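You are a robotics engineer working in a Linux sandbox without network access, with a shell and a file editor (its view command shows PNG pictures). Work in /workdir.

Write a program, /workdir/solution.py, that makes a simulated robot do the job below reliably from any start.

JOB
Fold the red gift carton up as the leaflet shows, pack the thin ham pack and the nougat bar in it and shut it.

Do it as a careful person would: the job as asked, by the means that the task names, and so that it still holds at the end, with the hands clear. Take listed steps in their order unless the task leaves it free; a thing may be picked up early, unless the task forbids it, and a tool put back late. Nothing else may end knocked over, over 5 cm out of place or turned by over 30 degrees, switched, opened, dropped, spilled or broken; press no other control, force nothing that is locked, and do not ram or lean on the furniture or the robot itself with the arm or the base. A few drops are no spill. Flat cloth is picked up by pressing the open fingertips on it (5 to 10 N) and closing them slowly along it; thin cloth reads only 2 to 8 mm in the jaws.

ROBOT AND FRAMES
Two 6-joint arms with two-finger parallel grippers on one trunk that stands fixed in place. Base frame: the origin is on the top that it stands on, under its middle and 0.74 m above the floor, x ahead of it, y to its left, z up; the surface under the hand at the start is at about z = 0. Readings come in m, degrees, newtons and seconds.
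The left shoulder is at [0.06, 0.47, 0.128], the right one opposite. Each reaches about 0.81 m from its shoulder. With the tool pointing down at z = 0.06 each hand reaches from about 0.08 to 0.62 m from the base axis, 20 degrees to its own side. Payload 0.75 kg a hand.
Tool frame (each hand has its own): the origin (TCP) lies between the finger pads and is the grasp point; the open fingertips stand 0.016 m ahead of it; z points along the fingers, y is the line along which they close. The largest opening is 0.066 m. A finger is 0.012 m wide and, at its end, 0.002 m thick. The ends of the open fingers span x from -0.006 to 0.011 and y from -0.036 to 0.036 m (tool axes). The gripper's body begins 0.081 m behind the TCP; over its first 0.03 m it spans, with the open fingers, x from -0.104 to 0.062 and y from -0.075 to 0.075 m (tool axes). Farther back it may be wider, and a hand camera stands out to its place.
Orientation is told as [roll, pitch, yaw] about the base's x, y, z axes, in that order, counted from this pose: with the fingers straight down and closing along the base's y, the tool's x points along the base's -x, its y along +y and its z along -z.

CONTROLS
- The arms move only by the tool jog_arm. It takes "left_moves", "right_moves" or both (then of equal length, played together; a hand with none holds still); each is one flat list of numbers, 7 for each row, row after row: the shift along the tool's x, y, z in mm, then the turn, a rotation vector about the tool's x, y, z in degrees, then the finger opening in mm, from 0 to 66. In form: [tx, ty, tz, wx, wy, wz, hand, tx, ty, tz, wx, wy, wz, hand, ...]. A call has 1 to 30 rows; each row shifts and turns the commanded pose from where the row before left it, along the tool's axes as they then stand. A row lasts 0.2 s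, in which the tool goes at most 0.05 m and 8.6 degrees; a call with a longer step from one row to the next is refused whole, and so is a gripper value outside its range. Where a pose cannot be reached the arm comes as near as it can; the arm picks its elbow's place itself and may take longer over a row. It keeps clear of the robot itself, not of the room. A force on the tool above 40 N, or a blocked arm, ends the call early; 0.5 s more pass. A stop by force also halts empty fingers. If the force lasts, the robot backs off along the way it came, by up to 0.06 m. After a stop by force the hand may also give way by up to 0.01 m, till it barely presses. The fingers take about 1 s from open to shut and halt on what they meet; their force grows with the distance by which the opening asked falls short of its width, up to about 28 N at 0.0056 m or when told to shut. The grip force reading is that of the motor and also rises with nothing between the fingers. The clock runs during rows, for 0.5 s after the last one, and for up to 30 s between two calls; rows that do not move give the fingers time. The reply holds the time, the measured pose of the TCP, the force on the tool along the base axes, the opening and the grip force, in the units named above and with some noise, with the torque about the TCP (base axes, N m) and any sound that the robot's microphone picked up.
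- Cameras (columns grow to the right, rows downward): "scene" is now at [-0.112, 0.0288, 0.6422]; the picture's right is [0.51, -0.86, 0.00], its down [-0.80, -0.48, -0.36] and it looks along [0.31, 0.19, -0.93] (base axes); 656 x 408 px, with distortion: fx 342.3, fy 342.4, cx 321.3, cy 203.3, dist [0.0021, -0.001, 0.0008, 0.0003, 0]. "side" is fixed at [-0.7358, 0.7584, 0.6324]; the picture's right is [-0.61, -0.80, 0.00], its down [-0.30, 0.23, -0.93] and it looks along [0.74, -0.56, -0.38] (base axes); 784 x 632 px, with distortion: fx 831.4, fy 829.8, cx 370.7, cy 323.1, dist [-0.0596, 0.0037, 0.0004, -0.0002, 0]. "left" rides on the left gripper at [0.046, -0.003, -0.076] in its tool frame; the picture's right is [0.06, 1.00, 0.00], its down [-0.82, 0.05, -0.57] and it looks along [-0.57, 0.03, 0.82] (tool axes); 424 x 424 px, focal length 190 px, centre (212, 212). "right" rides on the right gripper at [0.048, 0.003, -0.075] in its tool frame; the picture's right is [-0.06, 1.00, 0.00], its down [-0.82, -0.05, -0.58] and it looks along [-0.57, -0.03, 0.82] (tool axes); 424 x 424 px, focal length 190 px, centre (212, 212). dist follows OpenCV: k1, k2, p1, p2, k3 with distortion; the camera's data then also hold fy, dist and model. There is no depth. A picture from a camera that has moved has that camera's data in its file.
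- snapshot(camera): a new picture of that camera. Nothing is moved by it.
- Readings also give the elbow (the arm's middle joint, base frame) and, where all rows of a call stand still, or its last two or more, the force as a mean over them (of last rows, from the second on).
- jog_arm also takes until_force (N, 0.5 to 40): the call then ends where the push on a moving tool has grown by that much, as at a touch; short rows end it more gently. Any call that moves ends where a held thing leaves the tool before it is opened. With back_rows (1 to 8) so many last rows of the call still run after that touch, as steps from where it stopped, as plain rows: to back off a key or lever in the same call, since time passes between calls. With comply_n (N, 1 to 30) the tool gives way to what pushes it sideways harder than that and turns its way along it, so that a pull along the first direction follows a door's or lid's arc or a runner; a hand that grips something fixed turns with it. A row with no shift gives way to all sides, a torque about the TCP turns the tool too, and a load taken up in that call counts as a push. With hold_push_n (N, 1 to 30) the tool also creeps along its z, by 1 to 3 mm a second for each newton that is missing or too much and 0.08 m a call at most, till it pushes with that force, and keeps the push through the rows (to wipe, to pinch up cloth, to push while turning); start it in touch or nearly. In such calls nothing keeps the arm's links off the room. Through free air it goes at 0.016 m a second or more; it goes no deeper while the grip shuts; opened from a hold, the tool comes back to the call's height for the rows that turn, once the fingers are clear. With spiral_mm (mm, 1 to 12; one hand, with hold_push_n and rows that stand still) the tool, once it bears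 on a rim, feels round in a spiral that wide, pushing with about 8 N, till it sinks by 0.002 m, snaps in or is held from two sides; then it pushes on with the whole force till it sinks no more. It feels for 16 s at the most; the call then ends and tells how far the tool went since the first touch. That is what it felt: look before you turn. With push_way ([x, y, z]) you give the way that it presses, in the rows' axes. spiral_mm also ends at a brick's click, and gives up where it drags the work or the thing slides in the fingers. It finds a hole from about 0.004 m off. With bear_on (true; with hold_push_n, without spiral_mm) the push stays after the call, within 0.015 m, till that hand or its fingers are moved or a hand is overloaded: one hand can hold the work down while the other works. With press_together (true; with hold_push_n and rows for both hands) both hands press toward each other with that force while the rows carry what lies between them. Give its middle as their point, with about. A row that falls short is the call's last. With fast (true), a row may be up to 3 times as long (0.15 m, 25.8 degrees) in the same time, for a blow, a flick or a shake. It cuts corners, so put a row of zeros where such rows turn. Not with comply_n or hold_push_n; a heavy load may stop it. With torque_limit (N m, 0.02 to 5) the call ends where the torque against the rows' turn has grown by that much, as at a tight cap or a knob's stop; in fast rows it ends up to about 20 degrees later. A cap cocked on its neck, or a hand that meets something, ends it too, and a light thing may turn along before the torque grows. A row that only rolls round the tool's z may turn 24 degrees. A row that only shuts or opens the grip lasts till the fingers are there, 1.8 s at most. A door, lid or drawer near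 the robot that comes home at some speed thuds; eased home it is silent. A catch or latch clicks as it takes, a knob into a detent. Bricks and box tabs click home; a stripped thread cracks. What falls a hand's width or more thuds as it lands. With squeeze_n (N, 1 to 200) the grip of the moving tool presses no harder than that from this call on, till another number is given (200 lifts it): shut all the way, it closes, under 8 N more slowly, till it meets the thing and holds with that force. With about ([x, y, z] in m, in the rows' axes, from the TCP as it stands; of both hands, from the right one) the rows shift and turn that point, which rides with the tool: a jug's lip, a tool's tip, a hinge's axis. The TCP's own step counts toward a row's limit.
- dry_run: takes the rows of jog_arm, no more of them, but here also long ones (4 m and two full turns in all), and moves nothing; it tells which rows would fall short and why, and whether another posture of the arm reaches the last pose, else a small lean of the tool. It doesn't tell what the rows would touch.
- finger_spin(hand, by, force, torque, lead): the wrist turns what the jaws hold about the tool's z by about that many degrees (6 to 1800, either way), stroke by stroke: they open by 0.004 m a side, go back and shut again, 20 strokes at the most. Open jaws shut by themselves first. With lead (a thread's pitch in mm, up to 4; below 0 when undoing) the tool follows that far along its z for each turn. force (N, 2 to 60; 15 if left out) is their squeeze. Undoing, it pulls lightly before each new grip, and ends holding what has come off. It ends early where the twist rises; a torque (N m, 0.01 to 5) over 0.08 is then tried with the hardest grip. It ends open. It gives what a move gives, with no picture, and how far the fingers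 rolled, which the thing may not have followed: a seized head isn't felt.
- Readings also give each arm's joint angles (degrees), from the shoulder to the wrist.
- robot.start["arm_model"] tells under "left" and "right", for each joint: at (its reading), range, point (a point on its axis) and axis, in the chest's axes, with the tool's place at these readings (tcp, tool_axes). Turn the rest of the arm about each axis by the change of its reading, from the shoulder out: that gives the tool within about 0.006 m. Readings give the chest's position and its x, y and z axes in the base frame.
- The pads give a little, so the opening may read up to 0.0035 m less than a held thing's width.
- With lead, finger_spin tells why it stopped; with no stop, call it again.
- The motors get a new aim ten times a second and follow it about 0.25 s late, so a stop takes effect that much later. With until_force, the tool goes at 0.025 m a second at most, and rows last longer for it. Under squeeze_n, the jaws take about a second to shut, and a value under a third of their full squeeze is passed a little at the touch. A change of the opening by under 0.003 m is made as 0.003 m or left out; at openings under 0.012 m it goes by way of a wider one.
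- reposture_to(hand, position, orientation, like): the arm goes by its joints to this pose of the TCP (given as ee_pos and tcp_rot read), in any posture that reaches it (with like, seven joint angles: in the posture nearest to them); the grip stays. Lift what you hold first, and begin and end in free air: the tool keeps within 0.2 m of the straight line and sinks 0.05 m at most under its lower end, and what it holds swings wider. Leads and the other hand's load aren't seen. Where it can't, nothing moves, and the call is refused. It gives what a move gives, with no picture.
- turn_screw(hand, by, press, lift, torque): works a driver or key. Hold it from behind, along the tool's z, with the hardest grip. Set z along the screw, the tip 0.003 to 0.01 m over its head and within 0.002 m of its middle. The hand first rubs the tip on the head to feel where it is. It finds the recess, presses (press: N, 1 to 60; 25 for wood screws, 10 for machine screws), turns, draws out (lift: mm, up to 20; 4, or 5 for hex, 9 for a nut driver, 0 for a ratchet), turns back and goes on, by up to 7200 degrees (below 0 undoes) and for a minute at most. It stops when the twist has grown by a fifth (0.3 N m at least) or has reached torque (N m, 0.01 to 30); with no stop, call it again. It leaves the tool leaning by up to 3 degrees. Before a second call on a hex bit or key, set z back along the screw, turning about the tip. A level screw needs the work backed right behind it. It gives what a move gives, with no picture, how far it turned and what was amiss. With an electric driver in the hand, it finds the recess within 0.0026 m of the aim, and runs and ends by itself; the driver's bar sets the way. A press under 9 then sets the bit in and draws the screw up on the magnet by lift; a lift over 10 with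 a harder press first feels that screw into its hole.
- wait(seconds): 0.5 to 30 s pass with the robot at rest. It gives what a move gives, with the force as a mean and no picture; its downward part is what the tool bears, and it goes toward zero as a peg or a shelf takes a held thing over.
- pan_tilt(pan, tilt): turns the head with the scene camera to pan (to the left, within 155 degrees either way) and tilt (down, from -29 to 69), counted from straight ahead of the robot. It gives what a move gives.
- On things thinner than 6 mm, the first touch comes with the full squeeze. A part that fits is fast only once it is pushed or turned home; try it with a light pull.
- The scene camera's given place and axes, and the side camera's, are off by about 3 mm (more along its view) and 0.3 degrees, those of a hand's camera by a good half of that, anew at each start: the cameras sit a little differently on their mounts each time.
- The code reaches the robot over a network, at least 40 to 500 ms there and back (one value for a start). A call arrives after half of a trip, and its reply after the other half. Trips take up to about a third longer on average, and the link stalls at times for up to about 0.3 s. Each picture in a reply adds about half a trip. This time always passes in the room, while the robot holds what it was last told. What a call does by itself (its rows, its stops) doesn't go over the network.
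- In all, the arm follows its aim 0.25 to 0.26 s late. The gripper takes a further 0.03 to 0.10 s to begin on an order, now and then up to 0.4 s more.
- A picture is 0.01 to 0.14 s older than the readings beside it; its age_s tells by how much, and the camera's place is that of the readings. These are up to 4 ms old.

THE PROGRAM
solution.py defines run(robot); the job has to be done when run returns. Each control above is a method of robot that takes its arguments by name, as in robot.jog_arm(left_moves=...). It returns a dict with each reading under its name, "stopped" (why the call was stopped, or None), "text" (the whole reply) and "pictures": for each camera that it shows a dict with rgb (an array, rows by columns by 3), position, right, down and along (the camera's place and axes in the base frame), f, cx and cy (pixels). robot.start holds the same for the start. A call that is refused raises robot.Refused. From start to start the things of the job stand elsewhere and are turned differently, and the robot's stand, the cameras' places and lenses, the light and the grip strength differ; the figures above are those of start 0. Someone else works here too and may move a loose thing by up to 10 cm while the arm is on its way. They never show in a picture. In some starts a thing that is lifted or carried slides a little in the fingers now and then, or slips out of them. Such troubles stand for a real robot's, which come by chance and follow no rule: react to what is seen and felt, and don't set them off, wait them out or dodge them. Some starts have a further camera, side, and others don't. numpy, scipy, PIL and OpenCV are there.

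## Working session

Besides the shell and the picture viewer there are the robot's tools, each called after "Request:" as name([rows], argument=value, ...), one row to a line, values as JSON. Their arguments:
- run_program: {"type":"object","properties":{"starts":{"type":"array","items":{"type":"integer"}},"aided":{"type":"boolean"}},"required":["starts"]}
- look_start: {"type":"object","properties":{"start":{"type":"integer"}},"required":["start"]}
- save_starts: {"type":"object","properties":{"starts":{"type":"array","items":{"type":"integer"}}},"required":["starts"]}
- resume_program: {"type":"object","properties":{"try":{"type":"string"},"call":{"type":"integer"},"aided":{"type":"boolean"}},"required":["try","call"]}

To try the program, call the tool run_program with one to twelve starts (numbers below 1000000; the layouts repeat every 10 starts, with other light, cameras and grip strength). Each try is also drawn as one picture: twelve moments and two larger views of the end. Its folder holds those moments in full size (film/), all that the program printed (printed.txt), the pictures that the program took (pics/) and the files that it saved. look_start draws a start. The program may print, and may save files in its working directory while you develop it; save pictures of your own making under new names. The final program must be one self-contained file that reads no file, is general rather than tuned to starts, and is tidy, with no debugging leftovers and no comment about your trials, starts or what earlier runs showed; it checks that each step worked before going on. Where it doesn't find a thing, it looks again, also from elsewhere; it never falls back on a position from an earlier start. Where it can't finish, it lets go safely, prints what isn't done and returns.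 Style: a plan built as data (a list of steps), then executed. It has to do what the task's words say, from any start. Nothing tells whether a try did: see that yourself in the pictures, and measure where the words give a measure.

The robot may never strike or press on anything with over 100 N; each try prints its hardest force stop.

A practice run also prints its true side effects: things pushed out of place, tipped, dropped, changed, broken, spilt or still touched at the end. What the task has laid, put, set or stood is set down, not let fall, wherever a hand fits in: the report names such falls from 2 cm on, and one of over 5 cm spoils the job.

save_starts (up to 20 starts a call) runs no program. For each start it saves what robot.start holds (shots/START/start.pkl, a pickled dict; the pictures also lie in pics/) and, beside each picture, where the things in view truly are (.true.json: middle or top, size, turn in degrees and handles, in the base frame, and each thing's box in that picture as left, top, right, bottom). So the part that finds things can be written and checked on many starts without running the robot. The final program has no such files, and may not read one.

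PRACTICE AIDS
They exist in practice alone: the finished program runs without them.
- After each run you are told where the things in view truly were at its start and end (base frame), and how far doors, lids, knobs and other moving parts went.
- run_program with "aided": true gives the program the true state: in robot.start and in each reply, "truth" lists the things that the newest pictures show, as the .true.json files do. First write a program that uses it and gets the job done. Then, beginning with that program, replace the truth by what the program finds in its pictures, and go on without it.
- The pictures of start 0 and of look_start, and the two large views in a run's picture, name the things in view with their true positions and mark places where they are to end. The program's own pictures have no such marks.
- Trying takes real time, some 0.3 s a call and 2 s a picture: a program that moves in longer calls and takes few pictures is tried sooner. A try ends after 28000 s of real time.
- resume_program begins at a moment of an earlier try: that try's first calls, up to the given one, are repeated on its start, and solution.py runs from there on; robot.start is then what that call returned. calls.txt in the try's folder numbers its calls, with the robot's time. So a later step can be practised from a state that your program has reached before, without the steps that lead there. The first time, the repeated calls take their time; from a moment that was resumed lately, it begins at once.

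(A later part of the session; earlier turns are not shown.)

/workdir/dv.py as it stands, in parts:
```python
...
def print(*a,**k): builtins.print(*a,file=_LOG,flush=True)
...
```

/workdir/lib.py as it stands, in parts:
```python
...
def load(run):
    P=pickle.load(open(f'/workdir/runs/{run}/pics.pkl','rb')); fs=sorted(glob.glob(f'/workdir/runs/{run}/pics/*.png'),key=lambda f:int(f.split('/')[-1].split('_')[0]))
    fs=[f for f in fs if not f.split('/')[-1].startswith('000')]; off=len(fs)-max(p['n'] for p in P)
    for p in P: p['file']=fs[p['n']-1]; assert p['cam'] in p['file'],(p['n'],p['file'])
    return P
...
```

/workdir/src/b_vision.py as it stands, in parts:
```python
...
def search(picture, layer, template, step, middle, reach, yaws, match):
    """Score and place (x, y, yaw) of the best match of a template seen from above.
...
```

```bash
cd /workdir && cat dv.py && cat lg.sh sm.sh dev.sh && cat src/f_plan.py
```

```text
# ================= DEV AIDS
import builtins, pickle, sys, base64, time, traceback
_LOG=open('log.txt','w')
def print(*a,**k): builtins.print(*a,file=_LOG,flush=True)
np.set_printoptions(precision=1,suppress=True,linewidth=200)
SHORT={'front':'F','back':'B','lid':'lid','tuck':'tuck'}; TRUE={'front wall':'F','back wall':'B','lid':'lid','tuck flap':'tuck'}
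for s_ in ('left','right'):
    for n_,k_ in (('front ear','fe'),('back ear','be'),('outer wall','o'),('wall top','t'),('inner wall','i'),('wing','w')):
        SHORT[s_+' '+n_]=TRUE[s_+' '+n_.replace('wing','lid wing')]=s_[0].upper()+k_
CFG=dict(stop=99,watch=(),cams=('scene',),state=None,calls=0)
class Proxy:
    def __init__(s,robot): s.r=robot; s.start=robot.start; s.Refused=robot.Refused; s.calls=CFG['calls']; s.T={}; s.ang={}; s.t=robot.start.get('time_s',0); s.place=None; s.snaps=0; s.take(robot.start)
    def take(s,r):
        for t in r.get('truth') or []: s.T[t['name'].replace('red gift carton ','')]=t
        s.t=r.get('time_s',s.t)
    def __getattr__(s,name):
        def call(**k):
            s.calls+=1; s.snaps+=name=='snapshot'; r=getattr(s.r,name)(**k); s.take(r)
            x=[l for l in r['text'].split('\n') if l and not l.startswith(('left_','right_','chest','head','time_s')) and 'joints allow' not in l and 'stops so' not in l] if name not in ('snapshot','dry_run') else []
            if name=='dry_run' and 'fall short' in r['text']: print('      dry',r['text'][:230].replace('\n',' '))
            if x: print('      !!',s.t,name,where(),*x,'| stopped' if r.get('stopped') else '')
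            return r
        return call
    def where(s,name):
        t=s.T.get(name); return None if t is None else np.array([t['centre'][0]*1000,t['centre'][1]*1000,t['yaw']])
    def news(s):
        o=''
        for n,k in TRUE.items():
            if n in s.T and abs(s.T[n]['now']-s.ang.get(k,0))>1.5: s.ang[k]=s.T[n]['now']; o+=f' {k}={s.ang[k]:.0f}'
        pl=s.where('red gift carton')
        if pl is not None:
            if s.place is None or np.abs(rel(pl,s.place)).max()>1.5:
                if s.place is not None: o+=f' moved{rel(pl,s.place)}'
                s.place=pl
            if s.T['red gift carton']['tilt']>1.5: o+=f" tilt={s.T['red gift carton']['tilt']}"
        return o
def watched(): return DEV['step'] in CFG['watch'] and DEV.get('on',True)
def rel(a,b): return np.r_[turn(z=-b[2])[:2,:2]@(a-b)[:2],wrap(a[2]-b[2])]
def where(n=2):
    f=sys._getframe(1); o=[]
    while f and len(o)<n:
        if f.f_code.co_name not in ('call','move','where','_look','_move','_fit','look','pause','carry_out','run','<genexpr>','<listcomp>','<dictcomp>','_find','_check','_picture'): o.append(f'{f.f_code.co_name}:{f.f_lineno}')
        if f.f_code.co_name=='carry_out': break
        f=f.f_back
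    return '<'.join(o)
_o=dict(look=Cell.look,move=Rig.move,fit=fit,find=Goods.find); DEV=dict(step=0,fit=None,cell=None)
def _fit(*a,**k): r=_o['fit'](*a,**k); DEV['fit']=r[1:]; return r
def _look(s,loose=None,*a,**k):
    R=s.robot
    try: sh=_o['look'](s,loose,*a,**k)
    except Failed: print(f'   look[{R.t} c{R.calls}] {where()} FAILED fit={DEV["fit"]}',R.news()); raise
    pl=R.where('red gift carton'); e=f'err{rel(place_of(sh),pl)}' if pl is not None else f'at{place_of(sh)}'
    print(f'   look[{R.t} c{R.calls}] {where()} {e} n{DEV["fit"][0]}/{DEV["fit"][1]:.2f}',*(f'~{SHORT.get(k,k)}:{sh[k]:.0f}' for k in dict.fromkeys(['back','lid',*(loose or {})]) if abs(sh[k])>3 or k in (loose or {})),R.news())
    return sh
def _move(s,hand,*ways,**k):
    n=CFG.get('split')
    if n and watched() and len(ways)>n and where(1).split(':')[0] not in ('hold','release','rest','park'):
        for i in range(0,len(ways),n): _move(s,hand,*ways[i:i+n],**k)
        return
    _o['move'](s,hand,*ways,**k); R=s.robot; tg=s.to_frame(hand,*forward(hand,s.arms[hand].q))[0]; o=''
    if watched() and where(1).split(':')[0] not in ('release','rest','park','withdraw'):
        for c in CFG['cams']: R.snapshot(camera=hand if c=='hand' else c)
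        o=R.news()
    a=s.arms[hand]; TRK.append((hand,DEV['step'],where(1),a.q-a.offset,a.read_joints(s.reading),a.lag.copy(),a.push.copy(),np.array(s.reading[hand+'_wrist_force']))); pickle.dump(TRK,open('trk.pkl','wb'))
    h=OTHER[hand]
    if s.holds[h]: o+=f" |H e{(s.pose(h)[0]-s.to_frame(h,*forward(h,s.arms[h].q))[0]).round()} F{np.linalg.norm(s.reading[h+'_wrist_force']):.0f}"
    print(f"      mv[{R.t} c{R.calls}] {where()} {hand[0]} to{tg.round()} e{s.pose(hand)[0]-tg} F{(s.frame[hand].T@np.array(s.reading[hand+'_wrist_force'])).round()} w{s.width(hand):.1f}",o)
def _find(s,picture,middle,reach,*a):
    score,place=_o['find'](s,picture,middle,reach,*a); R=DEV['cell'].robot; t=R.where({'ham pack':'thin ham pack'}.get(s.name,s.name))
    print(f'   find[c{R.calls}] {where(1)} {s.name} r{reach} {score:.2f} at{place}',f'err{rel(place,t)}' if t is not None and place is not None else ''); return score,place
_o['picture']=Cell.picture; _o['check']=check_fold; PICS=[]; TRK=[]
def _picture(s,camera):
    p=_o['picture'](s,camera); R=s.robot; R.news_ang={k:R.T[n]['now'] for n,k in TRUE.items() if n in R.T}
    PICS.append(dict(n=R.snaps,cam=camera,step=DEV['step'],where=where(3),position=p.position,axes=p.axes,joints=getattr(p,'joints',None),shape=s.shape,folds=dict(s.folds),true=R.news_ang,place=R.where('red gift carton'),call=R.calls)); pickle.dump(PICS,open('pics.pkl','wb')); return p
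def _check(cell,*a,**k):
    if CFG.get('hands'): [cell.picture(h) for h in SIDE if not cell.holds[h]]
    return _o['check'](cell,*a,**k)
Cell.picture=_picture; check_fold=_check
Cell.look=_look; Rig.move=_move; fit=_fit; Goods.find=_find
_HOLDS={k:v for k,v in globals().items() if isinstance(v,Hold)}
def _dump(c):
    d=dict(vars(c)); d.pop('robot'); d['arms']={h:dict(vars(a)) for h,a in c.arms.items()}; d['reading']={k:v for k,v in c.reading.items() if k not in ('pictures','truth','arm_model')}
    d['holds']={h:next((k for k,v in _HOLDS.items() if v is s),None) for h,s in c.holds.items()}; d['places']={g.name:p for g,p in c.places.items()}
    return pickle.dumps(d)
def _load(robot,blob):
    d=pickle.loads(blob); c=Cell.__new__(Cell); vars(c).update(d); c.robot=robot; c.arms={}
    for h,v in d['arms'].items(): c.arms[h]=Arm.__new__(Arm); vars(c.arms[h]).update(v)
    c.holds={h:_HOLDS.get(k) for h,k in d['holds'].items()}; c.places={g:d['places'][g.name] for g in (HAM,NOUGAT) if g.name in d['places']}
    return c
def run(robot):
    if CFG.get('states'): _,name,calls,blob=min(CFG['states'],key=lambda s:abs(s[0]+.5-robot.start['time_s'])+1000*(s[0]>robot.start['time_s']+1)); CFG.update(state=(name,blob),calls=calls)
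    R=Proxy(robot); first=0; states={}; t0=time.process_time()
    if CFG['state']: name,blob=CFG['state']; cell=_load(R,base64.b64decode(blob)); first=[s[0] for s in PLAN].index(name)
    else: cell=Cell(R)
    if CFG['state'] and robot.start['time_s']-cell.reading['time_s']>5:
        cell.reading=robot.start; cell.holds=dict.fromkeys(SIDE); cell.folds.update(CFG.get('folds',{}).get(first,{}))
        for h in SIDE: cell.arms[h].gap=min(OPEN,cell.width(h))
        cell.anchor(); n_,a_,g_=PLAN[first]; PLAN[first]=(n_,lambda c,k,*g:a_(c,k+1,*g),g_); print('as a retry')
    DEV['cell']=cell; globals()['ATTEMPTS']=CFG.get('attempts',ATTEMPTS)
    try:
        for i,step in enumerate(PLAN):
            if i<first: continue
            states[i]=(step[0],R.calls,_dump(cell)); pickle.dump(states,open('states.pkl','wb')); DEV['step']=i
            if i>CFG['stop'] or i>=first+CFG.get('steps',99): print('STOP'); return
            print(f'{i} {step[0]} [{R.t} c{R.calls} cpu{time.process_time()-t0:.0f}]')
            if 'hook' in CFG: CFG['hook'](cell,i)
            if not carry_out(cell,*step): print('NOT DONE from',step[0]); builtins.print('NOT DONE',step[0]); return
            if step[1] is calibrate: print('   off',*(a.offset for a in cell.arms.values()),*cell.camera_errors.values())
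        withdraw(cell); R.snapshot(camera='scene'); R.news(); print('DONE',R.t,{k:round(v) for k,v in R.ang.items()})
    except Exception: print('CRASH',traceback.format_exc()); builtins.print('CRASH')
#!/bin/bash
# ./lg.sh RUN FROM [TO] [mv] : log of steps FROM..TO, compact
d=$(ls -d /workdir/runs/$1* | head -1); to=${3:-$2}
awk -v a=$2 -v b=$to -v mv=${4:-0} '/^[0-9]+ /{s=$1} s>=a&&s<=b&&(mv||$1!~/^mv/)' $d/log.txt | sed -E 's/^ +//; s/\[ +/[/g; s/ +\]/]/g; s/ +/ /g; s/(look|mv)\[([0-9]+)\.[0-9] c([0-9]+)\]/\1 c\3/; s/<[a-z_]+:[0-9]+//; s/([0-9])\. /\1 /g; s/([0-9])\.\]/\1]/g; s/^mv //; s/; the commanded.*//' | cut -c1-${W:-170}
#!/bin/bash
# compact summary of runs: ./sm.sh 046 047
for r in "$@"; do for d in /workdir/runs/$r*; do echo "== ${d##*/}"; grep -E "^Attempt|^DONE|^NOT DONE|^CRASH|^STOP|Error|^The |FAILED|!!" $d/log.txt | grep -v "heard: click *$" | cut -c1-${W:-170}; done; done
#!/bin/bash
# ./dev.sh ["stop=5,watch=(7,)"] [RUN:STEP ...] : build solution.py with the dev aids (and resume states)
cd /workdir; cat src/*.py dv.py > solution.py; echo "CFG.update($1)" >> solution.py
[ -f extra.py ] && cat extra.py >> solution.py
shift
[ -n "$1" ] && python - "$@" <<'PY'
import sys,glob,pickle,base64
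S=[]
for a in sys.argv[1:]:
    run,step=a.split(':'); d=glob.glob(f'runs/{run}')or glob.glob(f'runs/{run}*'); assert len(d)==1,d
    name,calls,blob=pickle.load(open(d[0]+'/states.pkl','rb'))[int(step)]
    S.append((pickle.loads(blob)['reading']['time_s'],name,calls,base64.b64encode(blob))); print('resume',d[0][5:],'call',calls,name,S[-1][0])
open('solution.py','a').write(f"CFG.update(states={S!r})\n")
PY
python -c "compile(open('solution.py').read(),'s','exec')"


# ---------------------------------------------------------------- the plan

ATTEMPTS = 5
PLAN = [
    ("find the blank", find_blank, ()),
    ("calibrate roughly", calibrate, (VIEWS[::2], 2)),
    ("put the nougat bar aside", put_aside, (NOUGAT,)),
    ("put the ham pack aside", put_aside, (HAM,)),
    ("slide the blank between the arms", slide_blank, ()),
    ("calibrate finely", calibrate, (VIEWS, 5)),
    ("crease the back wall's hinge", crease_back_hinge, (RIGHT,)),
    ("raise the front wall", raise_front_wall, (RIGHT,)),
    ("raise the back wall", raise_back_wall, (RIGHT,)),
    ("fold the right back ear in", fold_ear, (RIGHT, "back")),
    ("fold the right front ear in", fold_ear, (RIGHT, "front")),
    ("lift the right end flap", lift_end_flap, (RIGHT,)),
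    ("close the right end", close_end, (RIGHT, ON_FLOOR_END)),
    ("lean the lid back", bend_lid, (LEFT, (-34, 0), (-11, 0))),
    ("fold the left back ear in", fold_ear, (LEFT, "back")),
    ("fold the left front ear in", fold_ear, (LEFT, "front")),
    ("lift the left end flap", lift_end_flap, (LEFT,)),
    ("close the left end", close_end, (LEFT, ON_END_WALL)),
    ("fold the left wing", fold_wing, (LEFT,)),
    ("fold the right wing", fold_wing, (RIGHT,)),
    ("fold the tuck flap", bend_lid, (RIGHT, (-80, 98), (-38, 50))),
    ("pack the ham", pack, (HAM, CARD)),
    ("pack the nougat", pack, (NOUGAT, CARD + HAM.size[2])),
    ("shut the lid", shut_lid, (RIGHT,)),
]


def withdraw(cell):
    """Let go with both hands, from wherever they are, and take them clear."""
    for hand in sorted(SIDE, key=lambda hand: cell.holds[hand] is not None):
        try:
            if cell.holds[hand]:
                cell.use_carton_frame()
                release(cell, hand)
            else:
                tip, axes = cell.pose(hand)
                cell.arms[hand].gap = min(OPEN, cell.width(hand) + 10) * (cell.width(hand) > 1)
                cell.move(hand, To(push=SLACK, seconds=0.8), squeeze_n=FIRM)
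                if tip[2] < 150:
                    cell.move(hand, To(tip - 60 * axes[:, 2] + (0, 0, 10), speed=80))
            cell.park(hand)
        except (Failed, cell.robot.Refused) as trouble:
            print(f"The {hand} hand didn't get clear: {trouble}.")


def carry_out(cell, name, action, arguments):
    for attempt in range(ATTEMPTS):
        try:
            action(cell, attempt, *arguments)
            return True
        except (Failed, cell.robot.Refused) as trouble:
            print(f"Attempt {attempt + 1} to {name} failed: {trouble}.")
            withdraw(cell)
    return False


def run(robot):
    cell = Cell(robot)
    for index, step in enumerate(PLAN):
        if not carry_out(cell, *step):
            print("Not done: " + "; ".join(name for name, _, _ in PLAN[index:]) + ".")
            return
    withdraw(cell)
    print("The carton is folded, packed and shut.")
```

```bash
cd /workdir && cat src/a_motion.py
```

```text
"""Fold the gift carton, pack the ham and the nougat in it, and shut it.

Lengths are in mm, angles in degrees and forces in N unless a name says otherwise.
The carton's frame has its origin under the middle of the floor panel, x along the
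long walls, y toward the lid and z up.
"""
import re
from copy import copy
from dataclasses import dataclass, replace

import cv2
import numpy as np
from scipy.optimize import least_squares
from scipy.spatial.transform import Rotation

LEFT, RIGHT = "left", "right"
OTHER = {LEFT: RIGHT, RIGHT: LEFT}
SIDE = {LEFT: -1, RIGHT: 1}


class Failed(Exception):
    """A step could not be carried out."""


# ---------------------------------------------------------------- geometry

def turn(x=0.0, y=0.0, z=0.0):
    """Matrix of a rotation vector in degrees."""
    return cv2.Rodrigues(np.radians([float(x), float(y), float(z)]))[0]


def turn_vector(matrix):
    return np.degrees(Rotation.from_matrix(matrix).as_rotvec())


def cos(angle):
    return np.cos(np.radians(angle))


def sin(angle):
    return np.sin(np.radians(angle))


def wrap(angle):
    return (angle + 180.0) % 360.0 - 180.0


def azimuth(vector):
    return np.degrees(np.arctan2(vector[1], vector[0]))


def on_table(place, point=(0.0, 0.0, 0.0)):
    """Where a point of a thing at `place` (x, y, yaw) is."""
    return np.array([place[0], place[1], 0.0]) + np.asarray(point) @ turn(z=place[2]).T


def apart(place, other):
    """The distance and the angle between two places."""
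    return np.hypot(place[0] - other[0], place[1] - other[1]), abs(wrap(place[2] - other[2]))


def aim(camera, lean=0.0, toward=0.0):
    """Tool axes: fingers down, the hand camera on the side `camera` (an azimuth),
    then the gripper's body leant by `lean` toward the azimuth `toward`."""
    return (turn(-lean * sin(toward), lean * cos(toward), 0) @ turn(z=camera)
            @ np.diag([1.0, -1.0, -1.0]))


def tilt(camera, out, front):
    """Tool axes with the gripper's body leant outward and toward the front."""
    return aim(camera, np.hypot(out, front), azimuth((out, -front)))


def rolled(roll, out):
    """Tool axes leant outward, the jaws' line then turned about the lid's hinge."""
    return turn(x=roll) @ aim(0, out, 0)


# ---------------------------------------------------------------- the arms

SHOULDER = {LEFT: np.array([60.0, 470.0, 128.0]), RIGHT: np.array([60.0, -470.0, 128.0])}
UPPER_ARM, FOREARM, HAND_LENGTH = np.array([60.0, 0.0, 300.0]), 300.0, 199.7
FLANGE = np.array([[0.0, 0.0, 1.0], [0.0, 1.0, 0.0], [-1.0, 0.0, 0.0]])
POINTING_DOWN = np.diag([-1.0, 1.0, -1.0])
FINGERTIP = np.array([3.0, 0.0, 16.0])
OPEN = 66.0
JOINT_SIGN = {LEFT: np.array([-1, 1, 1, -1, 1, -1]), RIGHT: np.ones(6)}
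JOINT_LOW = np.array([-172.0, -101.0, 22.0, -172.0, 8.0, -172.0])
JOINT_HIGH = np.array([172.0, 67.0, 175.0, 172.0, 123.0, 172.0])
STIFFNESS = np.radians([108.0, 250.0, 255.0, 53.0, 104.0, 25.0])   # N m per degree
FRICTION_LAG = np.array([0.31, 0.08, 0.48, 0.19, 0.12, 0.32])
LAG_PER_LOAD = np.array([0.0, 0.147, 0.0, 0.0, 0.0, 0.0])


def chain(hand, q):
    """Fingertip, tool axes, joint axes and joint places for the joint angles q."""
    waist = turn(z=q[0])
    upper = waist @ turn(y=q[1])
    fore = upper @ turn(y=q[2] - 90)
    rolled = fore @ turn(x=q[3])
    bent = rolled @ turn(y=q[4])
    axes = bent @ turn(x=q[5]) @ FLANGE
    shoulder = SHOULDER[hand]
    elbow = shoulder + upper @ UPPER_ARM
    wrist = elbow + fore[:, 0] * FOREARM
    tip = wrist + axes[:, 2] * HAND_LENGTH + axes @ FINGERTIP
    joint_axes = np.array([waist[:, 2], waist[:, 1], waist[:, 1], fore[:, 0], rolled[:, 1], bent[:, 0]])
    return tip, axes, joint_axes, np.array([shoulder, shoulder, elbow, wrist, wrist, wrist])


def forward(hand, q):
    return chain(hand, q)[:2]


def inverse(hand, tip, axes):
    """The joint angles for a pose, with the elbow up and the wrist bent down; None if out of range."""
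    wrist = tip - axes @ FINGERTIP - axes[:, 2] * HAND_LENGTH - SHOULDER[hand]
    upper = np.linalg.norm(UPPER_ARM)
    crook = np.degrees(np.arctan2(UPPER_ARM[0], UPPER_ARM[2]))
    stretch = (wrist @ wrist - upper ** 2 - FOREARM ** 2) / (2 * upper * FOREARM)
    if abs(stretch) > 1:
        return None
    bend = np.degrees(np.arccos(stretch))
    q0 = azimuth(wrist)
    q1 = np.degrees(np.arctan2(np.hypot(*wrist[:2]), wrist[2])
                    - np.arctan2(FOREARM * sin(bend), upper + FOREARM * stretch)) - crook
    q2 = bend + crook
    m = (turn(z=q0) @ turn(y=q1 + q2 - 90)).T @ axes @ FLANGE.T
    q = np.r_[q0, q1, q2, np.degrees([np.arctan2(m[1, 0], -m[2, 0]), np.arccos(np.clip(m[0, 0], -1, 1)),
                                      np.arctan2(m[0, 1], m[0, 2])])]
    return q if np.all(q > JOINT_LOW) and np.all(q < JOINT_HIGH) else None


def nearest(hand, tip, axes, near, stride):
    """Joint angles within `stride` of `near` for a pose; at the arm's limits the tool's axes give a little."""
    def misses(q):
        reached, reached_axes = forward(hand, q)
        return np.r_[reached - tip, turn_vector(axes.T @ reached_axes) / 5]

    q = inverse(hand, tip, axes)
    if q is None or np.abs(q - near).max() > stride:
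        low, high = np.maximum(JOINT_LOW, near - stride), np.minimum(JOINT_HIGH, near + stride)
        result = least_squares(misses, np.clip(near, low + 0.1, high - 0.1), bounds=(low, high), xtol=1e-3)
        if np.linalg.norm(result.fun) > 5:
            raise Failed(f"the {hand} hand cannot reach {tip.round()}")
        q = result.x
    return q


def joint_loads(hand, q, push):
    """Joint torques (N m): from the arm's own weight, and from pushing with the fingertip."""
    tip, axes, joint_axes, places = chain(hand, q)
    shoulder, elbow, wrist = places[0], places[2], places[3]
    centres = np.array([(shoulder + elbow) / 2, (elbow + wrist) / 2, wrist + 0.15 * (elbow - wrist),
                        wrist + 40 * axes[:, 2], tip - axes @ [28, 0, 121]])
    weights = np.array([3.98, 2.84, 1.99, 1.42, 3.41])
    carried = np.arange(1, 6)[None, :] >= np.arange(6)[:, None]
    levers = np.cross(joint_axes[:, None], centres[None] - places[:, None]) / 1000
    return -(levers[..., 2] * carried) @ weights, np.cross(joint_axes, tip - places) @ push / 1000


@dataclass
class To:
    """A waypoint; what is left out stays as it was.

    With `jaw` (a direction) the point is that of the fingertip on that side, not the
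    middle between the two. `push` is the force to bear on whatever is there. `free`
    goes there by the joints instead of along a straight line.
    """
    point: object = None
    axes: object = None
    gap: float = None
    push: object = None
    jaw: object = None
    speed: float = 130.0
    seconds: float = 0.0
    free: bool = False


class Arm:
    """One arm: its calibration, its aim, and the rows that take it to a new aim."""

    def __init__(self, hand, reading):
        self.hand = hand
        self.offset = np.zeros(6)       # true joint angles less the read ones
        self.gap = min(OPEN, 1000 * reading[hand + "_gripper_width"])
        self.adopt(reading)

    def read_pose(self, reading):
        axes = Rotation.from_euler("xyz", reading[self.hand + "_tcp_rot"], degrees=True).as_matrix()
        axes = axes @ POINTING_DOWN
        return 1000 * np.array(reading[self.hand + "_ee_pos"]) + axes @ FINGERTIP, axes

    def read_joints(self, reading):
        coarse = np.delete(reading[self.hand + "_joint angles"], 2) * JOINT_SIGN[self.hand]
        fine = inverse(self.hand, *self.read_pose(reading))
        return coarse if fine is None or np.abs(fine - coarse).max() > 2 else fine

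    def adopt(self, reading):
        """Take the measured pose as the aim, as the robot does after a stop."""
        self.q = self.read_joints(reading) + self.offset
        self.sent = self.read_pose(reading)
        self.lag, self.push = np.zeros(6), np.zeros(3)

    def command(self, q, push):
        """The pose to ask for so that the soft arm comes to q and pushes as wanted."""
        weight, pushing = joint_loads(self.hand, q, push)
        lag = (FRICTION_LAG + LAG_PER_LOAD * np.abs(weight)) * self.lag
        asked = q - self.offset + lag + (pushing - weight) / STIFFNESS
        return forward(self.hand, np.clip(asked, JOINT_LOW - 2, JOINT_HIGH + 2))

    def poses_to(self, tip, axes, gap, push, way):
        """The poses to ask for, one for each row, on the way to a new aim."""
        tip0, axes0 = forward(self.hand, self.q)
        q0, gap0, push0 = self.q, self.gap, self.push
        twist = turn_vector(axes0.T @ axes)
        if way.free:
            goal = nearest(self.hand, tip, axes, q0, 360)
            change = np.abs(goal - q0)
            count = max(change[:3].sum() / 4, change[1:].sum() / 9, np.linalg.norm(twist) / 6)
        else:
            count = np.linalg.norm(twist) / min(7, way.speed / 8)
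        count = max(count, np.linalg.norm(tip - tip0) / (0.2 * way.speed),
                    np.linalg.norm(push - push0) / 7, way.seconds / 0.2, 1)
        count = int(np.ceil(count - 1e-6))
        poses = []
        for share in np.arange(1, count + 1) / count:
            if way.free:
                q = q0 + share * (goal - q0)
            else:
                q = nearest(self.hand, tip0 + share * (tip - tip0), axes0 @ turn(*(share * twist)), self.q, 40)
            self.lag = np.clip(self.lag + (q - self.q) / 0.08, -1, 1)
            self.q, self.gap, self.push = q, gap0 + share * (gap - gap0), push0 + share * (push - push0)
            poses.append((*self.command(q, self.push), self.gap))
        return poses

    def row_toward(self, tip, axes, gap):
        """One row from the last pose sent toward this one, and whether it gets there."""
        tip0, axes0 = self.sent
        centre0 = tip0 - axes0 @ FINGERTIP
        shift, twist = tip - axes @ FINGERTIP - centre0, turn_vector(axes0.T @ axes)
        count = int(max(np.linalg.norm(shift) / 49, np.linalg.norm(twist) / 8.5)) + 1
        axes = axes0 @ turn(*(twist / count))
        self.sent = centre0 + shift / count + axes @ FINGERTIP, axes
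        return [round(float(value), 4) for value in (*(axes0.T @ shift / count), *(twist / count), gap)], count == 1


class Rig:
    """Both arms, moved in a frame on the table.

    In the carton's frame the left hand's waypoints are mirrored, so that +x is each
    hand's own side and one set of figures serves both ends of the carton.
    """

    def __init__(self, robot):
        self.robot = robot
        self.reading, self.clicks = robot.start, 0
        self.arms = {hand: Arm(hand, robot.start) for hand in SIDE}
        self.use_frame()

    def use_frame(self, place=(0.0, 0.0, 0.0), mirrored=False):
        self.origin = on_table(place)
        self.frame = {hand: turn(z=place[2]) @ np.diag([SIDE[hand] if mirrored else 1, 1, 1]) for hand in SIDE}

    def to_base(self, hand, point, axes):
        frame = self.frame[hand]
        return self.origin + frame @ point, frame @ axes @ np.diag([1, round(np.linalg.det(frame)), 1])

    def to_frame(self, hand, point, axes):
        frame = self.frame[hand]
        return frame.T @ (point - self.origin), frame.T @ axes @ np.diag([1, round(np.linalg.det(frame)), 1])

    def pose(self, hand):
        """The middle between the fingertips and the tool's axes, by the latest reading."""
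        arm = self.arms[hand]
        return self.to_frame(hand, *forward(hand, arm.read_joints(self.reading) + arm.offset))

    def width(self, hand):
        return 1000 * self.reading[hand + "_gripper_width"]

    def plan(self, hand, ways):
        """An arm as it is after the waypoints, and the poses that take it through them."""
        arm, poses = copy(self.arms[hand]), []
        for way in ways:
            tip, axes = self.to_frame(hand, *forward(hand, arm.q))
            axes = axes if way.axes is None else way.axes
            gap = arm.gap if way.gap is None else way.gap
            push = arm.push if way.push is None else self.frame[hand] @ np.array(way.push, float)
            if way.point is not None:
                tip = np.array(way.point, float)
                if way.jaw is not None:
                    tip -= axes[:, 1] * np.sign(axes[:, 1] @ way.jaw) * gap / 2
            poses += arm.poses_to(*self.to_base(hand, tip, axes), gap, push, way)
        return arm, poses

    def can_move(self, hand, *ways):
        try:
            self.plan(hand, ways)
        except Failed:
            return False
        return True

    def move(self, hand, *ways, carrying=False, **options):
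        """Play the waypoints. Card that leaves the fingers is no reason to stop, unless `carrying`."""
        arm, poses = self.plan(hand, ways)
        self.arms[hand], done = arm, 0
        while done < len(poses):
            rows, aims = [], []
            while done < len(poses) and len(aims) < 30:
                row, arrived = arm.row_toward(*poses[done])
                rows += row
                aims.append(done)
                done += arrived
            self.note(self.robot.jog_arm(**{hand + "_moves": rows}, **options))
            trouble = self.reading["stopped"] or "".join(re.findall(r"out of reach", self.reading["text"]))
            row = re.search(r"row (\d+).*left the tool", trouble)
            if row and not carrying:
                done = aims[min(int(row[1]), len(aims)) - 1]
                self.send(OTHER[hand], *self.arms[OTHER[hand]].sent)
                self.send(hand, *poses[done][:2])
            elif trouble:
                self.anchor()
                raise Failed(f"a move ended early ({trouble.split(';')[0]})")

    def make_up(self, hand):
        """Push harder by what it takes to bring a hand that is held back to its aim."""
        arm = self.arms[hand]
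        _, _, joint_axes, places = chain(hand, arm.q)
        tip, reached = forward(hand, arm.q)[0], forward(hand, arm.read_joints(self.reading) + arm.offset)[0]
        levers = np.radians(np.cross(joint_axes, tip - places))
        softness = levers.T @ (np.degrees(levers) / 1000 / STIFFNESS[:, None])
        extra = np.clip(np.linalg.solve(softness, tip - reached), -8, 8)
        self.move(hand, To(push=self.frame[hand].T @ (arm.push + extra), seconds=0.6))

    def note(self, reading):
        self.reading = reading
        self.clicks += len(re.findall(r"heard:.*click", reading["text"]))

    def pause(self, seconds):
        self.note(self.robot.wait(seconds=seconds))

    def send(self, hand, tip, axes):
        """Ask for a pose outright: a stop makes both arms forget the one that their rows count from."""
        self.note(self.robot.reposture_to(
            hand=hand, position=list((tip - axes @ FINGERTIP) / 1000),
            orientation=list(Rotation.from_matrix(axes @ POINTING_DOWN).as_euler("xyz", degrees=True)),
            like=list(self.reading[hand + "_joint angles"])))
        self.arms[hand].sent = tip, axes

    def anchor(self):
        """Have both hands stay where they are."""
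        for arm in self.arms.values():
            arm.adopt(self.reading)
        for hand, arm in self.arms.items():
            self.send(hand, *arm.command(arm.q, arm.push))

    def has_room(self, hand, point, axes):
        """Whether the hand gets straight to a pose without meeting the robot's own body."""
        arm, q = self.arms[hand], inverse(hand, *self.to_base(hand, np.array(point, float), axes))
        if q is None:
            return False
        (tip0, axes0), (tip, axes) = arm.sent, arm.command(q, arm.push)
        shift = axes0.T @ (tip - axes @ FINGERTIP - tip0) + FINGERTIP
        row = [float(value) for value in (*shift, *turn_vector(axes0.T @ axes), OPEN)]
        return "fall short" not in self.robot.dry_run(**{hand + "_moves": row})["text"]
```

```bash
cd /workdir && cat > /tmp/t.py <<'EOF'
import glob,re
for d in sorted(glob.glob('runs/05[1-9]*')+glob.glob('runs/060*')):
    try: L=open(d+'/log.txt').read().split('\n')
    except: continue
    ang={}; step=None; out=[]; cur=None
    for l in L:
        m=re.match(r'(\d+) (.*) \[',l)
        if m:
            step=m[2]
            if step.startswith('close the'):
                s=step.split()[2][0].upper(); cur=[s,[ang.get(s+k,0) for k in 'oti'],0,0]; out.append(cur)
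            else: cur=None
        if l.startswith('Attempt') and cur: cur[2]+=1
        if 'click' in l and '!!' in l and cur and not cur[3]: cur[3]=re.search(r'close_end:(\d+)',l)[1] if re.search(r'close_end:(\d+)',l) else '?'
        for k,v in re.findall(r' ([A-Za-z]+)=(-?\d+)',l): ang[k]=int(v)
    if out: print(d[5:],*[f'{s}{a} f{f} c{c}' for s,a,f,c in out])
EOF
python - < /tmp/t.py
```

```text
051_start0 R[0, 0, 14] f1 c1259 L[5, 28, 4] f0 c1259
051_start1 R[0, 3, 19] f1 c1259 L[3, 32, 4] f4 c0
051_start2 R[0, 17, 4] f0 c1259 L[0, 31, 4] f0 c1259
051_start3 R[0, 11, 3] f1 c1259 L[0, 28, 3] f0 c1259
051_start4 R[0, 13, 7] f0 c1259 L[6, 26, 8] f0 c1259
051_start5 R[0, 8, 13] f0 c1259 L[11, 25, 5] f0 c1259
051_start7 R[0, 8, 12] f0 c1259 L[6, 24, 8] f0 c1259
054_start30 R[0, 3, 20] f1 c1269 L[6, 28, 3] f0 c1269
054_start31 R[0, 7, 14] f0 c1269 L[4, 33, 6] f0 c1269
054_start33 R[0, 8, 12] f0 c1269 L[6, 26, 7] f0 c1269
054_start34 R[0, 2, 19] f2 c1269 L[3, 32, 6] f1 c1269
054_start35 R[0, 3, 21] f0 c1269 L[6, 31, 6] f2 c1269
054_start36 R[0, 0, 15] f0 c1269 L[4, 22, 13] f0 c1269
054_start37 R[0, 4, 18] f2 c1269 L[3, 14, 20] f0 c1269
054_start38 R[0, 2, 19] f0 c1269 L[4, 35, 4] f0 c1269
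054_start39 R[0, 5, 17] f1 c1269 L[0, 19, 17] f0 c1269
058_start37 R[0, 0, 0] f0 c1279
059_start35 L[0, 0, 0] f0 c1277
060_start32 R[0, 3, 19] f0 c1307 L[5, 14, 17] f0 c1302
060_start40 R[0, 16, 4] f0 c1307 L[0, 36, 5] f0 c1302
060_start41 R[0, 8, 14] f0 c1304 L[0, 35, 7] f0 c1302
060_start44 R[0, 0, 23] f5 c0
060_start45 R[0, 0, 21] f5 c0
060_start46 R[0, 14, 19] f0 c1304 L[5, 17, 15] f0 c1302
060_start47 R[4, 5, 11] f0 c1307 L[8, 27, 5] f0 c1302
060_start48 R[0, 4, 20] f0 c1307 L[6, 16, 16] f0 c1302
060_start52 R[0, 5, 16] f0 c1307 L[0, 31, 7] f0 c1302
060_start55 R[0, 2, 19] f0 c1307 L[0, 15, 20] f0 c1307
060_start63 R[0, 9, 12] f0 c1302 L[5, 32, 4] f0 c1302
060_start69 R[0, 4, 19] f0 c1307 L[0, 14, 20] f0 c1302
```

```bash
cd /workdir && for s in 44 45 40 55; do echo "== $s"; W=150 ./lg.sh 060_start$s 11 11 1 | grep "lift_end\|check" | sed 's/|H.*F[0-9]*//' ; done; for s in 40 55 63; do echo "== $s L"; W=150 ./lg.sh 060_start$s 16 16 1 | grep "lift_end\|check" | sed 's/|H.*F[0-9]*//' ; done
```

```text
== 44
c248 lift_end_flap:1259 r to[177 -18 3] e[-0.7 -0.2 0.1] F[16 -5 10] w41.6 
c249 lift_end_flap:1262 r to[156 -18 48] e[-1.1 -0.2 -1.2] F[8 -4 4] w39.9 
c251 lift_end_flap:1265 r to[240 -18 63] e[-3.7 -0.1 -1.1] F[-3 2 -1] w39.1 
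look c253 check_fold:1143 err[-3.6 5 1] n233/0.94 ~B:81 ~lid:7 ~Rt:19 B=80 Ri=23
== 45
c236 lift_end_flap:1259 r to[177 -18 3] e[-0.4 0.3 -0] F[13 -5 3] w40.3 
c237 lift_end_flap:1262 r to[156 -18 48] e[-2.9 0.6 1.7] F[5 -3 0] w39.1 
c239 lift_end_flap:1265 r to[240 -18 63] e[-0 2.9 3] F[-2 3 -1] w38.8 
look c241 check_fold:1143 err[2.4 2.8 -0.2] n230/0.93 ~B:78 ~lid:6 ~Rt:16 Ri=21
== 40
c209 lift_end_flap:1259 r to[177 -18 3] e[-1.2 -3.6 0.5] F[10 -5 4] w40.1 
c210 lift_end_flap:1262 r to[156 -18 48] e[0.6 -3.4 -0.6] F[7 -3 2] w39.4 
c212 lift_end_flap:1265 r to[240 -18 63] e[0.5 -0.4 0.8] F[-2 2 -1] w38.8 
look c214 check_fold:1143 err[-2.6 -1.6 0.4] n236/0.97 ~B:83 ~lid:7 ~Rt:18 Rt=16 Ri=4
== 55
c215 lift_end_flap:1259 r to[177 -18 3] e[-1.1 -0.4 0.1] F[11 -3 6] w40.1 
c216 lift_end_flap:1262 r to[156 -18 48] e[3 -0 -4.2] F[8 -3 3] w39.8 
c218 lift_end_flap:1265 r to[240 -18 63] e[1.7 2.3 -1.3] F[-3 2 -0] w39.0 
look c220 check_fold:1143 err[2.5 2.2 -0.3] n230/0.92 ~B:80 ~lid:7 ~Rt:18 Rt=2 Ri=19
== 40 L
c273 lift_end_flap:1259 l to[177 -18 3] e[-2 -0.5 0.5] F[13 -4 5] w40.5 
c274 lift_end_flap:1262 l to[156 -18 48] e[-0.5 0.3 -1.3] F[6 -2 1] w39.4 
c276 lift_end_flap:1265 l to[240 -18 63] e[-0.7 2 -1.2] F[-2 1 -1] w39.1 
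look c278 check_fold:1143 err[-1.7 -1 0.4] n200/0.97 ~B:89 ~lid:-11 ~Lt:21 Lt=36 Li=5
== 55 L
c279 lift_end_flap:1259 l to[177 -18 3] e[-1.7 1.1 1.2] F[14 -3 11] w41.8 
c280 lift_end_flap:1262 l to[156 -18 48] e[-1.2 1.6 -2.3] F[6 -3 1] w40.7 
c282 lift_end_flap:1265 l to[240 -18 63] e[-0.1 3 -0.5] F[-2 2 -1] w40.3 
look c284 check_fold:1143 err[3.8 2.8 0.2] n206/0.97 ~B:89 ~lid:-10 ~Lt:21 Lt=15 Li=20
== 63 L
c275 lift_end_flap:1259 l to[177 -18 3] e[-1.8 -1.7 1.1] F[12 -3 5] w41.5 
c276 lift_end_flap:1262 l to[156 -18 48] e[0.2 -0.7 0.2] F[6 -2 2] w40.6 
c278 lift_end_flap:1265 l to[240 -18 63] e[-2 -1.2 0.7] F[-3 2 -1] w40.3 
look c280 check_fold:1143 err[-0.3 -4.2 0.4] n205/0.97 ~B:89 ~lid:-12 ~Lt:16 Lo=5 Lt=32 Li=4
```

```bash
cd /workdir && ls -d runs/06[1-7]*; for r in 066 067; do echo == $r; W=170 ./lg.sh $r 12 12 1 | sed 's/|H.*F[0-9]*//' | grep -v "hold\|release\|rest\|withdraw\|park" | head -40; done
```

```text
runs/061_start44
runs/062_start45
runs/063_start55
runs/064_start44
runs/065_start44
runs/066_start44
runs/067_start44
== 066
12 close the right end [727.8 c253 cpu0]
c264 close_end:1312 r to[213 0 75] e[-2.1 0.7 -0.9] F[-0 1 2] w52.5 
c266 close_end:1312 r to[193 -0 40] e[-1.4 0.2 -0] F[0 0 1] w52.5 
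c268 close_end:1312 r to[190 -0 22] e[-1.4 1.1 1] F[-0 1 2] w52.5 
c270 close_end:1312 r to[164 -0 21] e[-1.2 0.9 -1] F[2 -3 0] w52.5 
c272 close_end:1314 r to[156 -0 36] e[-0.8 0.8 -2.2] F[1 0 -2] w52.7 Ro=4 Rt=3 Ri=28 
c274 close_end:1314 r to[141 -0 57] e[0.6 1 -2.5] F[1 -0 -3] w52.7 Ro=12 Rt=7 Ri=37 
c276 close_end:1314 r to[121 -1 73] e[0.2 2 -2.3] F[0 3 1] w52.9 Ro=22 Rt=13 Ri=53 
c278 close_end:1314 r to[100 -1 83] e[0.5 1.7 -3] F[4 -3 1] w52.7 Ro=37 Ri=64 
c280 close_end:1314 r to[76 -1 89] e[-0.9 1.8 -1.6] F[4 -3 1] w52.7 Ro=57 
c282 close_end:1314 r to[52 -1 89] e[-0.6 1.4 -1.1] F[3 -2 2] w52.5 Ro=77 
c284 close_end:1316 r to[43 -1 84] e[-1.2 1.6 -2.7] F[4 -2 1] w52.5 Ro=83 Rt=12 Ri=76 
c286 close_end:1316 r to[38 -1 75] e[-2.2 1.3 -2.9] F[3 -2 2] w43.7 Ro=91 Ri=84 
c288 close_end:1316 r to[33 -1 63] e[-1.8 0.5 -0.3] F[4 -3 1] w26.2 Ri=89 
c290 close_end:1316 r to[45 -0 58] e[-3.1 -0.1 1.4] F[-3 2 1] w0.0 Ro=87 Rt=9 
c292 close_end:1318 r to[48 0 71] e[-1.8 0.4 -0.3] F[5 -2 -0] w0.0 Ro=81 Ri=82 
c294 close_end:1318 r to[79 0 69] e[-2.2 1.9 0.8] F[-3 2 2] w62.4 Ro=50 Rt=6 Ri=76 
c296 close_end:1318 r to[74 2 54] e[-5.7 -1 14.6] F[4 -5 14] w62.2 Rfe=112 Rbe=112 Ro=55 Rt=10 Ri=110 
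c298 close_end:1321 r to[66 1 45] e[-9.6 4.8 23] F[11 -7 21] w47.9 Rfe=160 Rbe=126 Ro=68 Ri=108 
c300 close_end:1322 r to[67 1 35] e[-11.4 6.2 29.9] F[12 -7 26] w44.5 Rbe=122 
c302 close_end:1322 r to[70 0 23] e[-15.1 7.4 38.3] F[12 -9 33] w41.8 B=77 Rfe=162 Rbe=118 Ro=69 
!! 776.7 jog_arm close_end:1322 stopped in row 2 (right hand): the force on the tool passed its limit at 41 N (the readings are from after the stop)
Attempt 1 to close the right end failed: a move ended early (stopped in row 2 (right hand): the force on the tool passed its limit at 41 N (the readings are from after th
NOT DONE from close the right end
== 067
12 close the right end [802.4 c255 cpu0]
c265 close_end:1306<<lambda>:1667 r to[171 -2 97] e[-0.1 -0.9 -0.8] F[-0 1 2] w65.9 
c267 close_end:1306<<lambda>:1667 r to[141 -2 49] e[-0.2 1.7 0.5] F[1 -3 1] w65.9 
c269 close_end:1306<<lambda>:1667 r to[110 -2 48] e[0.2 -1.6 -0.9] F[2 -2 1] w65.9 
c271 close_end:1306<<lambda>:1667 r to[99 -2 61] e[0 -0.6 -2.2] F[1 -0 -3] w65.9 
c273 close_end:1306<<lambda>:1667 r to[84 -2 71] e[2 -0.1 -2.6] F[1 0 -2] w65.9 Ro=66 
c275 close_end:1306<<lambda>:1667 r to[75 -2 69] e[2.2 0.1 -1.2] F[0 1 2] w49.8 Ro=87 
c277 close_end:1308<<lambda>:1667 r to[81 -1 55] e[1.4 1.6 -1.8] F[-0 1 2] w22.9 Ro=90 
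c279 close_end:1308<<lambda>:1667 r to[80 -1 47] e[3 0.1 -5.2] F[-1 2 18] w26.7 Rfe=89 Rbe=88 Ro=86 Rt=66 Ri=74 
c281 close_end:1308<<lambda>:1667 r to[80 -1 47] e[2.9 -0.1 -5.8] F[-2 2 17] w27.1 Rt=70 Ri=68 
c283 close_end:1309<<lambda>:1667 r to[81 -1 55] e[4 -0.1 -4.9] F[1 1 -3] w21.8 Rt=39 Ri=72 
c285 close_end:1309<<lambda>:1667 r to[70 -2 63] e[2.5 0.3 -4.6] F[1 -1 -3] w50.6 
c287 close_end:1309<<lambda>:1667 r to[67 -2 54] e[2.1 0.6 -1.9] F[4 -3 0] w50.6 
c289 close_end:1321<<lambda>:1667 r to[66 1 45] e[3.2 0.6 -1.6] F[4 -2 0] w50.6 Ro=82 
c291 close_end:1322<<lambda>:1667 r to[67 1 35] e[1.8 1.2 -0.9] F[3 -2 1] w45.1 Ro=84 Rt=43 Ri=82 
c293 close_end:1322<<lambda>:1667 r to[70 0 23] e[0.4 1.2 0] F[3 -1 0] w39.3 Rt=48 Ri=93 
c295 close_end:1322<<lambda>:1667 r to[75 0 13] e[0.1 -0.5 -1.7] F[-1 2 2] w27.1 Ro=88 Rt=53 Ri=106 
c297 make_up:333 r to[75 0 13] e[0.3 -2.7 -5.6] F[-1 1 1] w30.0 
c299 close_end:1325<<lambda>:1667 r to[82 0 16] e[0.6 -2.9 -6.2] F[-4 1 -6] w8.6 Lo=2 Rbe=90 Ro=90 Rt=59 Ri=120 
c301 close_end:1326<<lambda>:1667 r to[82 0 16] e[0.4 -3 -5.4] F[-2 2 -5] w9.0 
c303 close_end:1327<<lambda>:1667 r to[82 0 7] e[1.1 -2.8 -3] F[0 -1 23] w9.0 Rt=61 Ri=118 
c305 close_end:1327<<lambda>:1667 r to[82 -0 7] e[1.1 -2.8 -3] F[2 -1 23] w9.0 
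c307 close_end:1329<<lambda>:1667 r to[82 -0 7] e[0.8 -2.9 -3.2] F[2 -2 4] w8.8 moved[2 -0.1 0] 
c309 close_end:1329<<lambda>:1667 r to[82 -0 7] e[-0 -2.3 -2.2] F[-2 0 -1] w28.1 Rt=58 Ri=111 
c311 close_end:1330<<lambda>:1667 r to[82 -20 80] e[0.7 -1.5 -0.8] F[-1 -0 -3] w27.9 Rbe=87 Ro=52 Rt=39 Ri=72 
c313 close_end:1330<<lambda>:1667 r to[130 -50 100] e[-0.6 1.1 -0] F[-4 1 0] w27.9 
c316 close_end:1332<<lambda>:1667 r to[130 -40 100] e[0.6 -0.7 -0.9] F[-2 3 -0] w0.0 
c318 close_end:1332<<lambda>:1667 r to[74 -5 70] e[1.5 0.1 -0.7] F[2 -2 1] w0.0 
c320 close_end:1332<<lambda>:1667 r to[74 -5 59] e[-0.4 1.6 3.1] F[0 1 4] w0.0 Rt=42 Ri=79 
c322 close_end:1332<<lambda>:1667 r to[74 -5 59] e[0.1 -0.1 1.4] F[0 1 23] w0.0 Rfe=112 Rbe=92 Ro=59 
c324 close_end:1334<<lambda>:1667 r to[74 -5 59] e[-0.7 -1.1 1.7] F[-0 -1 6] w0.0 Rfe=115 
c326 close_end:1334<<lambda>:1667 r to[76 -5 75] e[0.9 -1.1 -1.4] F[-1 -1 -2] w0.0 Rfe=91 Ro=52 Rt=39 Ri=72 
c328 close_end:1334<<lambda>:1667 r to[130 -40 100] e[-1.5 0.4 -0.9] F[-2 3 -1] w0.0 
look c330 check_fold:1162 err[-3.6 3.6 0.9] n219/0.83 ~B:75 ~lid:7 ~Ro:48 
Attempt 1 to close the right end failed: the right outer wall stands at 48 degrees.
NOT DONE from close the right end
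```

```bash
cd /workdir && grep -o "c[0-9]*\] [a-z_]*:[0-9]*\|L[oti]=[-0-9]*" runs/060_start40/log.txt | grep -B1 "L[oti]=" | head -20 | tr '\n' ' '; cat crop.py; python - <<'EOF'
import pickle
P=pickle.load(open('/workdir/runs/060_start40/pics.pkl','rb'))
for i,p in enumerate(P):
    if p['step'] in (11,16): print(i,p['n'],p['cam'],p['step'],p['where'],p['call'],{k:round(v) for k,v in p['true'].items() if k[1:] in 'oti'})
EOF
```

```text
c151] check_fold:1143 Lo=2 -- c164] check_fold:1143 Lo=0 -- c278] check_fold:1143 Lt=36 Li=5 -- c281] hold:1123 Lt=17 -- c302] check_fold:1143 Lo=90 Lt=95 Li=84 import cv2,sys,numpy as np,glob,json
"python crop.py run cam cols scale [first last]  -> v/m.png : crops round the carton"
run=sys.argv[1]; cam=sys.argv[2]; cols=int(sys.argv[3]); sc=float(sys.argv[4])
fs=sorted(glob.glob(f'runs/{run}*/pics/*_{cam}.png'),key=lambda f:int(f.split('/')[-1].split('_')[0]))
sel=sys.argv[5:]
if len(sel)==2 and int(sel[1])>int(sel[0]): fs=fs[int(sel[0]):int(sel[1])]
elif sel: fs=[fs[int(i)] for i in sel]
ims=[]
for f in fs:
    im=cv2.imread(f); j=json.load(open(f[:-4]+'.json'))
    if cam in('scene','side'):
        p=np.array([.315,0,.05])-j['position']; z=p@j['along']; u=j['cx']+j['f']*(p@j['right'])/z; v=j['cy']+j['f']*(p@j['down'])/z; w=int(j['f']*.2/z); h=int(w*.68)
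        im=cv2.getRectSubPix(im,(2*w,2*h),(u,v))
    im=cv2.resize(im,None,fx=sc,fy=sc,interpolation=cv2.INTER_CUBIC); cv2.putText(im,f.split('/')[-1],(4,14),0,.45,(0,255,255),1); ims.append(im)
h=max(i.shape[0] for i in ims); w=max(i.shape[1] for i in ims); M=np.zeros(((len(ims)+cols-1)//cols*h,cols*w,3),np.uint8)
for k,i in enumerate(ims): M[k//cols*h:k//cols*h+i.shape[0],k%cols*w:k%cols*w+i.shape[1]]=i
cv2.imwrite('v/m.png',M); print(M.shape,len(fs))
69 70 scene 11 hold:1136<lift_end_flap:1258 207 {'F': 82, 'B': 81, 'Lo': 0, 'Lt': 0, 'Li': 0, 'Ro': 0, 'Rt': 0, 'Ri': 0}
70 71 right 11 lift_end_flap:1267 213 {'F': 82, 'B': 81, 'Lo': 0, 'Lt': 0, 'Li': 0, 'Ro': 0, 'Rt': 16, 'Ri': 4}
71 72 scene 11 check_fold:1143<lift_end_flap:1267 214 {'F': 82, 'B': 81, 'Lo': 0, 'Lt': 0, 'Li': 0, 'Ro': 0, 'Rt': 16, 'Ri': 4}
88 89 scene 16 hold:1136<lift_end_flap:1258 271 {'F': 90, 'B': 89, 'Lo': 1, 'Lt': 0, 'Li': 0, 'Ro': 90, 'Rt': 94, 'Ri': 85}
89 90 left 16 lift_end_flap:1267 277 {'F': 90, 'B': 89, 'Lo': 1, 'Lt': 36, 'Li': 5, 'Ro': 90, 'Rt': 94, 'Ri': 85}
90 91 scene 16 check_fold:1143<lift_end_flap:1267 278 {'F': 90, 'B': 89, 'Lo': 1, 'Lt': 36, 'Li': 5, 'Ro': 90, 'Rt': 94, 'Ri': 85}
```

```bash
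cd /workdir && W=200 ./lg.sh 060_start40 16 17 1 | sed 's/|H.*F[0-9]*//' | head -22; ls runs/060_start40/pics | sed -n '178,186p' | tr '\n' ' '; python - <<'EOF'
import cv2,glob,numpy as np
fs=[glob.glob(f'/workdir/runs/060_start40/pics/{n:03d}_*.png') for n in (71,72,90,91,92)]
print(fs)
ims=[cv2.imread(f[0]) for f in fs]
ims=[cv2.resize(i,(int(i.shape[1]*408/i.shape[0]),408)) for i in ims]
cv2.imwrite('/workdir/v/m.png',np.vstack([np.hstack(ims[:2]),np.hstack(ims[2:4])]))
EOF
```

```text
16 lift the left end flap [761.4 c270 cpu20]
look c271 hold:1136 err[-2.1 -1.2 0.2] n198/0.97 ~B:89 ~lid:-11 
c273 lift_end_flap:1259 l to[177 -18 3] e[-2 -0.5 0.5] F[13 -4 5] w40.5 
c274 lift_end_flap:1262 l to[156 -18 48] e[-0.5 0.3 -1.3] F[6 -2 1] w39.4 
c276 lift_end_flap:1265 l to[240 -18 63] e[-0.7 2 -1.2] F[-2 1 -1] w39.1 
look c278 check_fold:1143 err[-1.7 -1 0.4] n200/0.97 ~B:89 ~lid:-11 ~Lt:21 Lt=36 Li=5
17 close the left end [782.2 c278 cpu20]
c279 release:1107 r to[120 -50 100] e[1 -0.4 0.3] F[-3 1 0] w0.0 
c280 hold:1121 r to[130 -40 100] e[1.8 -0.3 1.1] F[-1 2 -1] w0.0 
look c281 hold:1123 err[-1.5 -0.1 0.4] n232/0.95 ~B:89 ~lid:-13 Lt=17
c282 hold:1129 r to[75 -5 59] e[2.3 -3.8 2.1] F[1 -2 6] w0.0 
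c283 hold:1133 r to[75 -5 59] e[0.3 -4.6 0.1] F[1 1 20] w0.0 
look c284 hold:1136 err[-1.7 -0.1 1] n237/0.96 ~B:90 ~lid:-13 tuck=-1 moved[2 -2 0]
c285 close_end:1287 l to[165 0 20] e[1.4 2 -1.1] F[3 -2 1] w51.0 
c286 close_end:1289 l to[54 -1 94] e[1.8 3.6 -0.9] F[4 -1 1] w29.6 
c287 close_end:1291 l to[45 0 58] e[-1 2.7 1.7] F[-5 1 0] w0.0 
c288 close_end:1293 l to[73 2 51] e[-0.3 2.1 1] F[-2 1 0] w62.6 
c289 close_end:1296 l to[66 1 45] e[-0.3 3.7 0.5] F[4 -1 2] w49.6 
c290 close_end:1297 l to[75 0 13] e[-2.1 1.8 -0.8] F[3 -0 3] w28.9 
c291 make_up:333 l to[75 0 13] e[-0.9 0.6 -1.6] F[1 1 0] w28.9 
c292 close_end:1300 l to[82 -0 16] e[-0.3 1.3 -2.4] F[-1 2 -5] w8.5 
c293 close_end:1301 l to[82 -0 16] e[-0.2 1.3 -2.2] F[-2 1 -4] w8.5 
297_scene.png 298_scene.json 298_scene.png 304_left.json 304_left.png 305_scene.json 305_scene.png 306_scene.json 306_scene.png [[], [], [], [], []]Traceback (most recent call last):
  File "<stdin>", line 4, in <module>
IndexError: list index out of range
```

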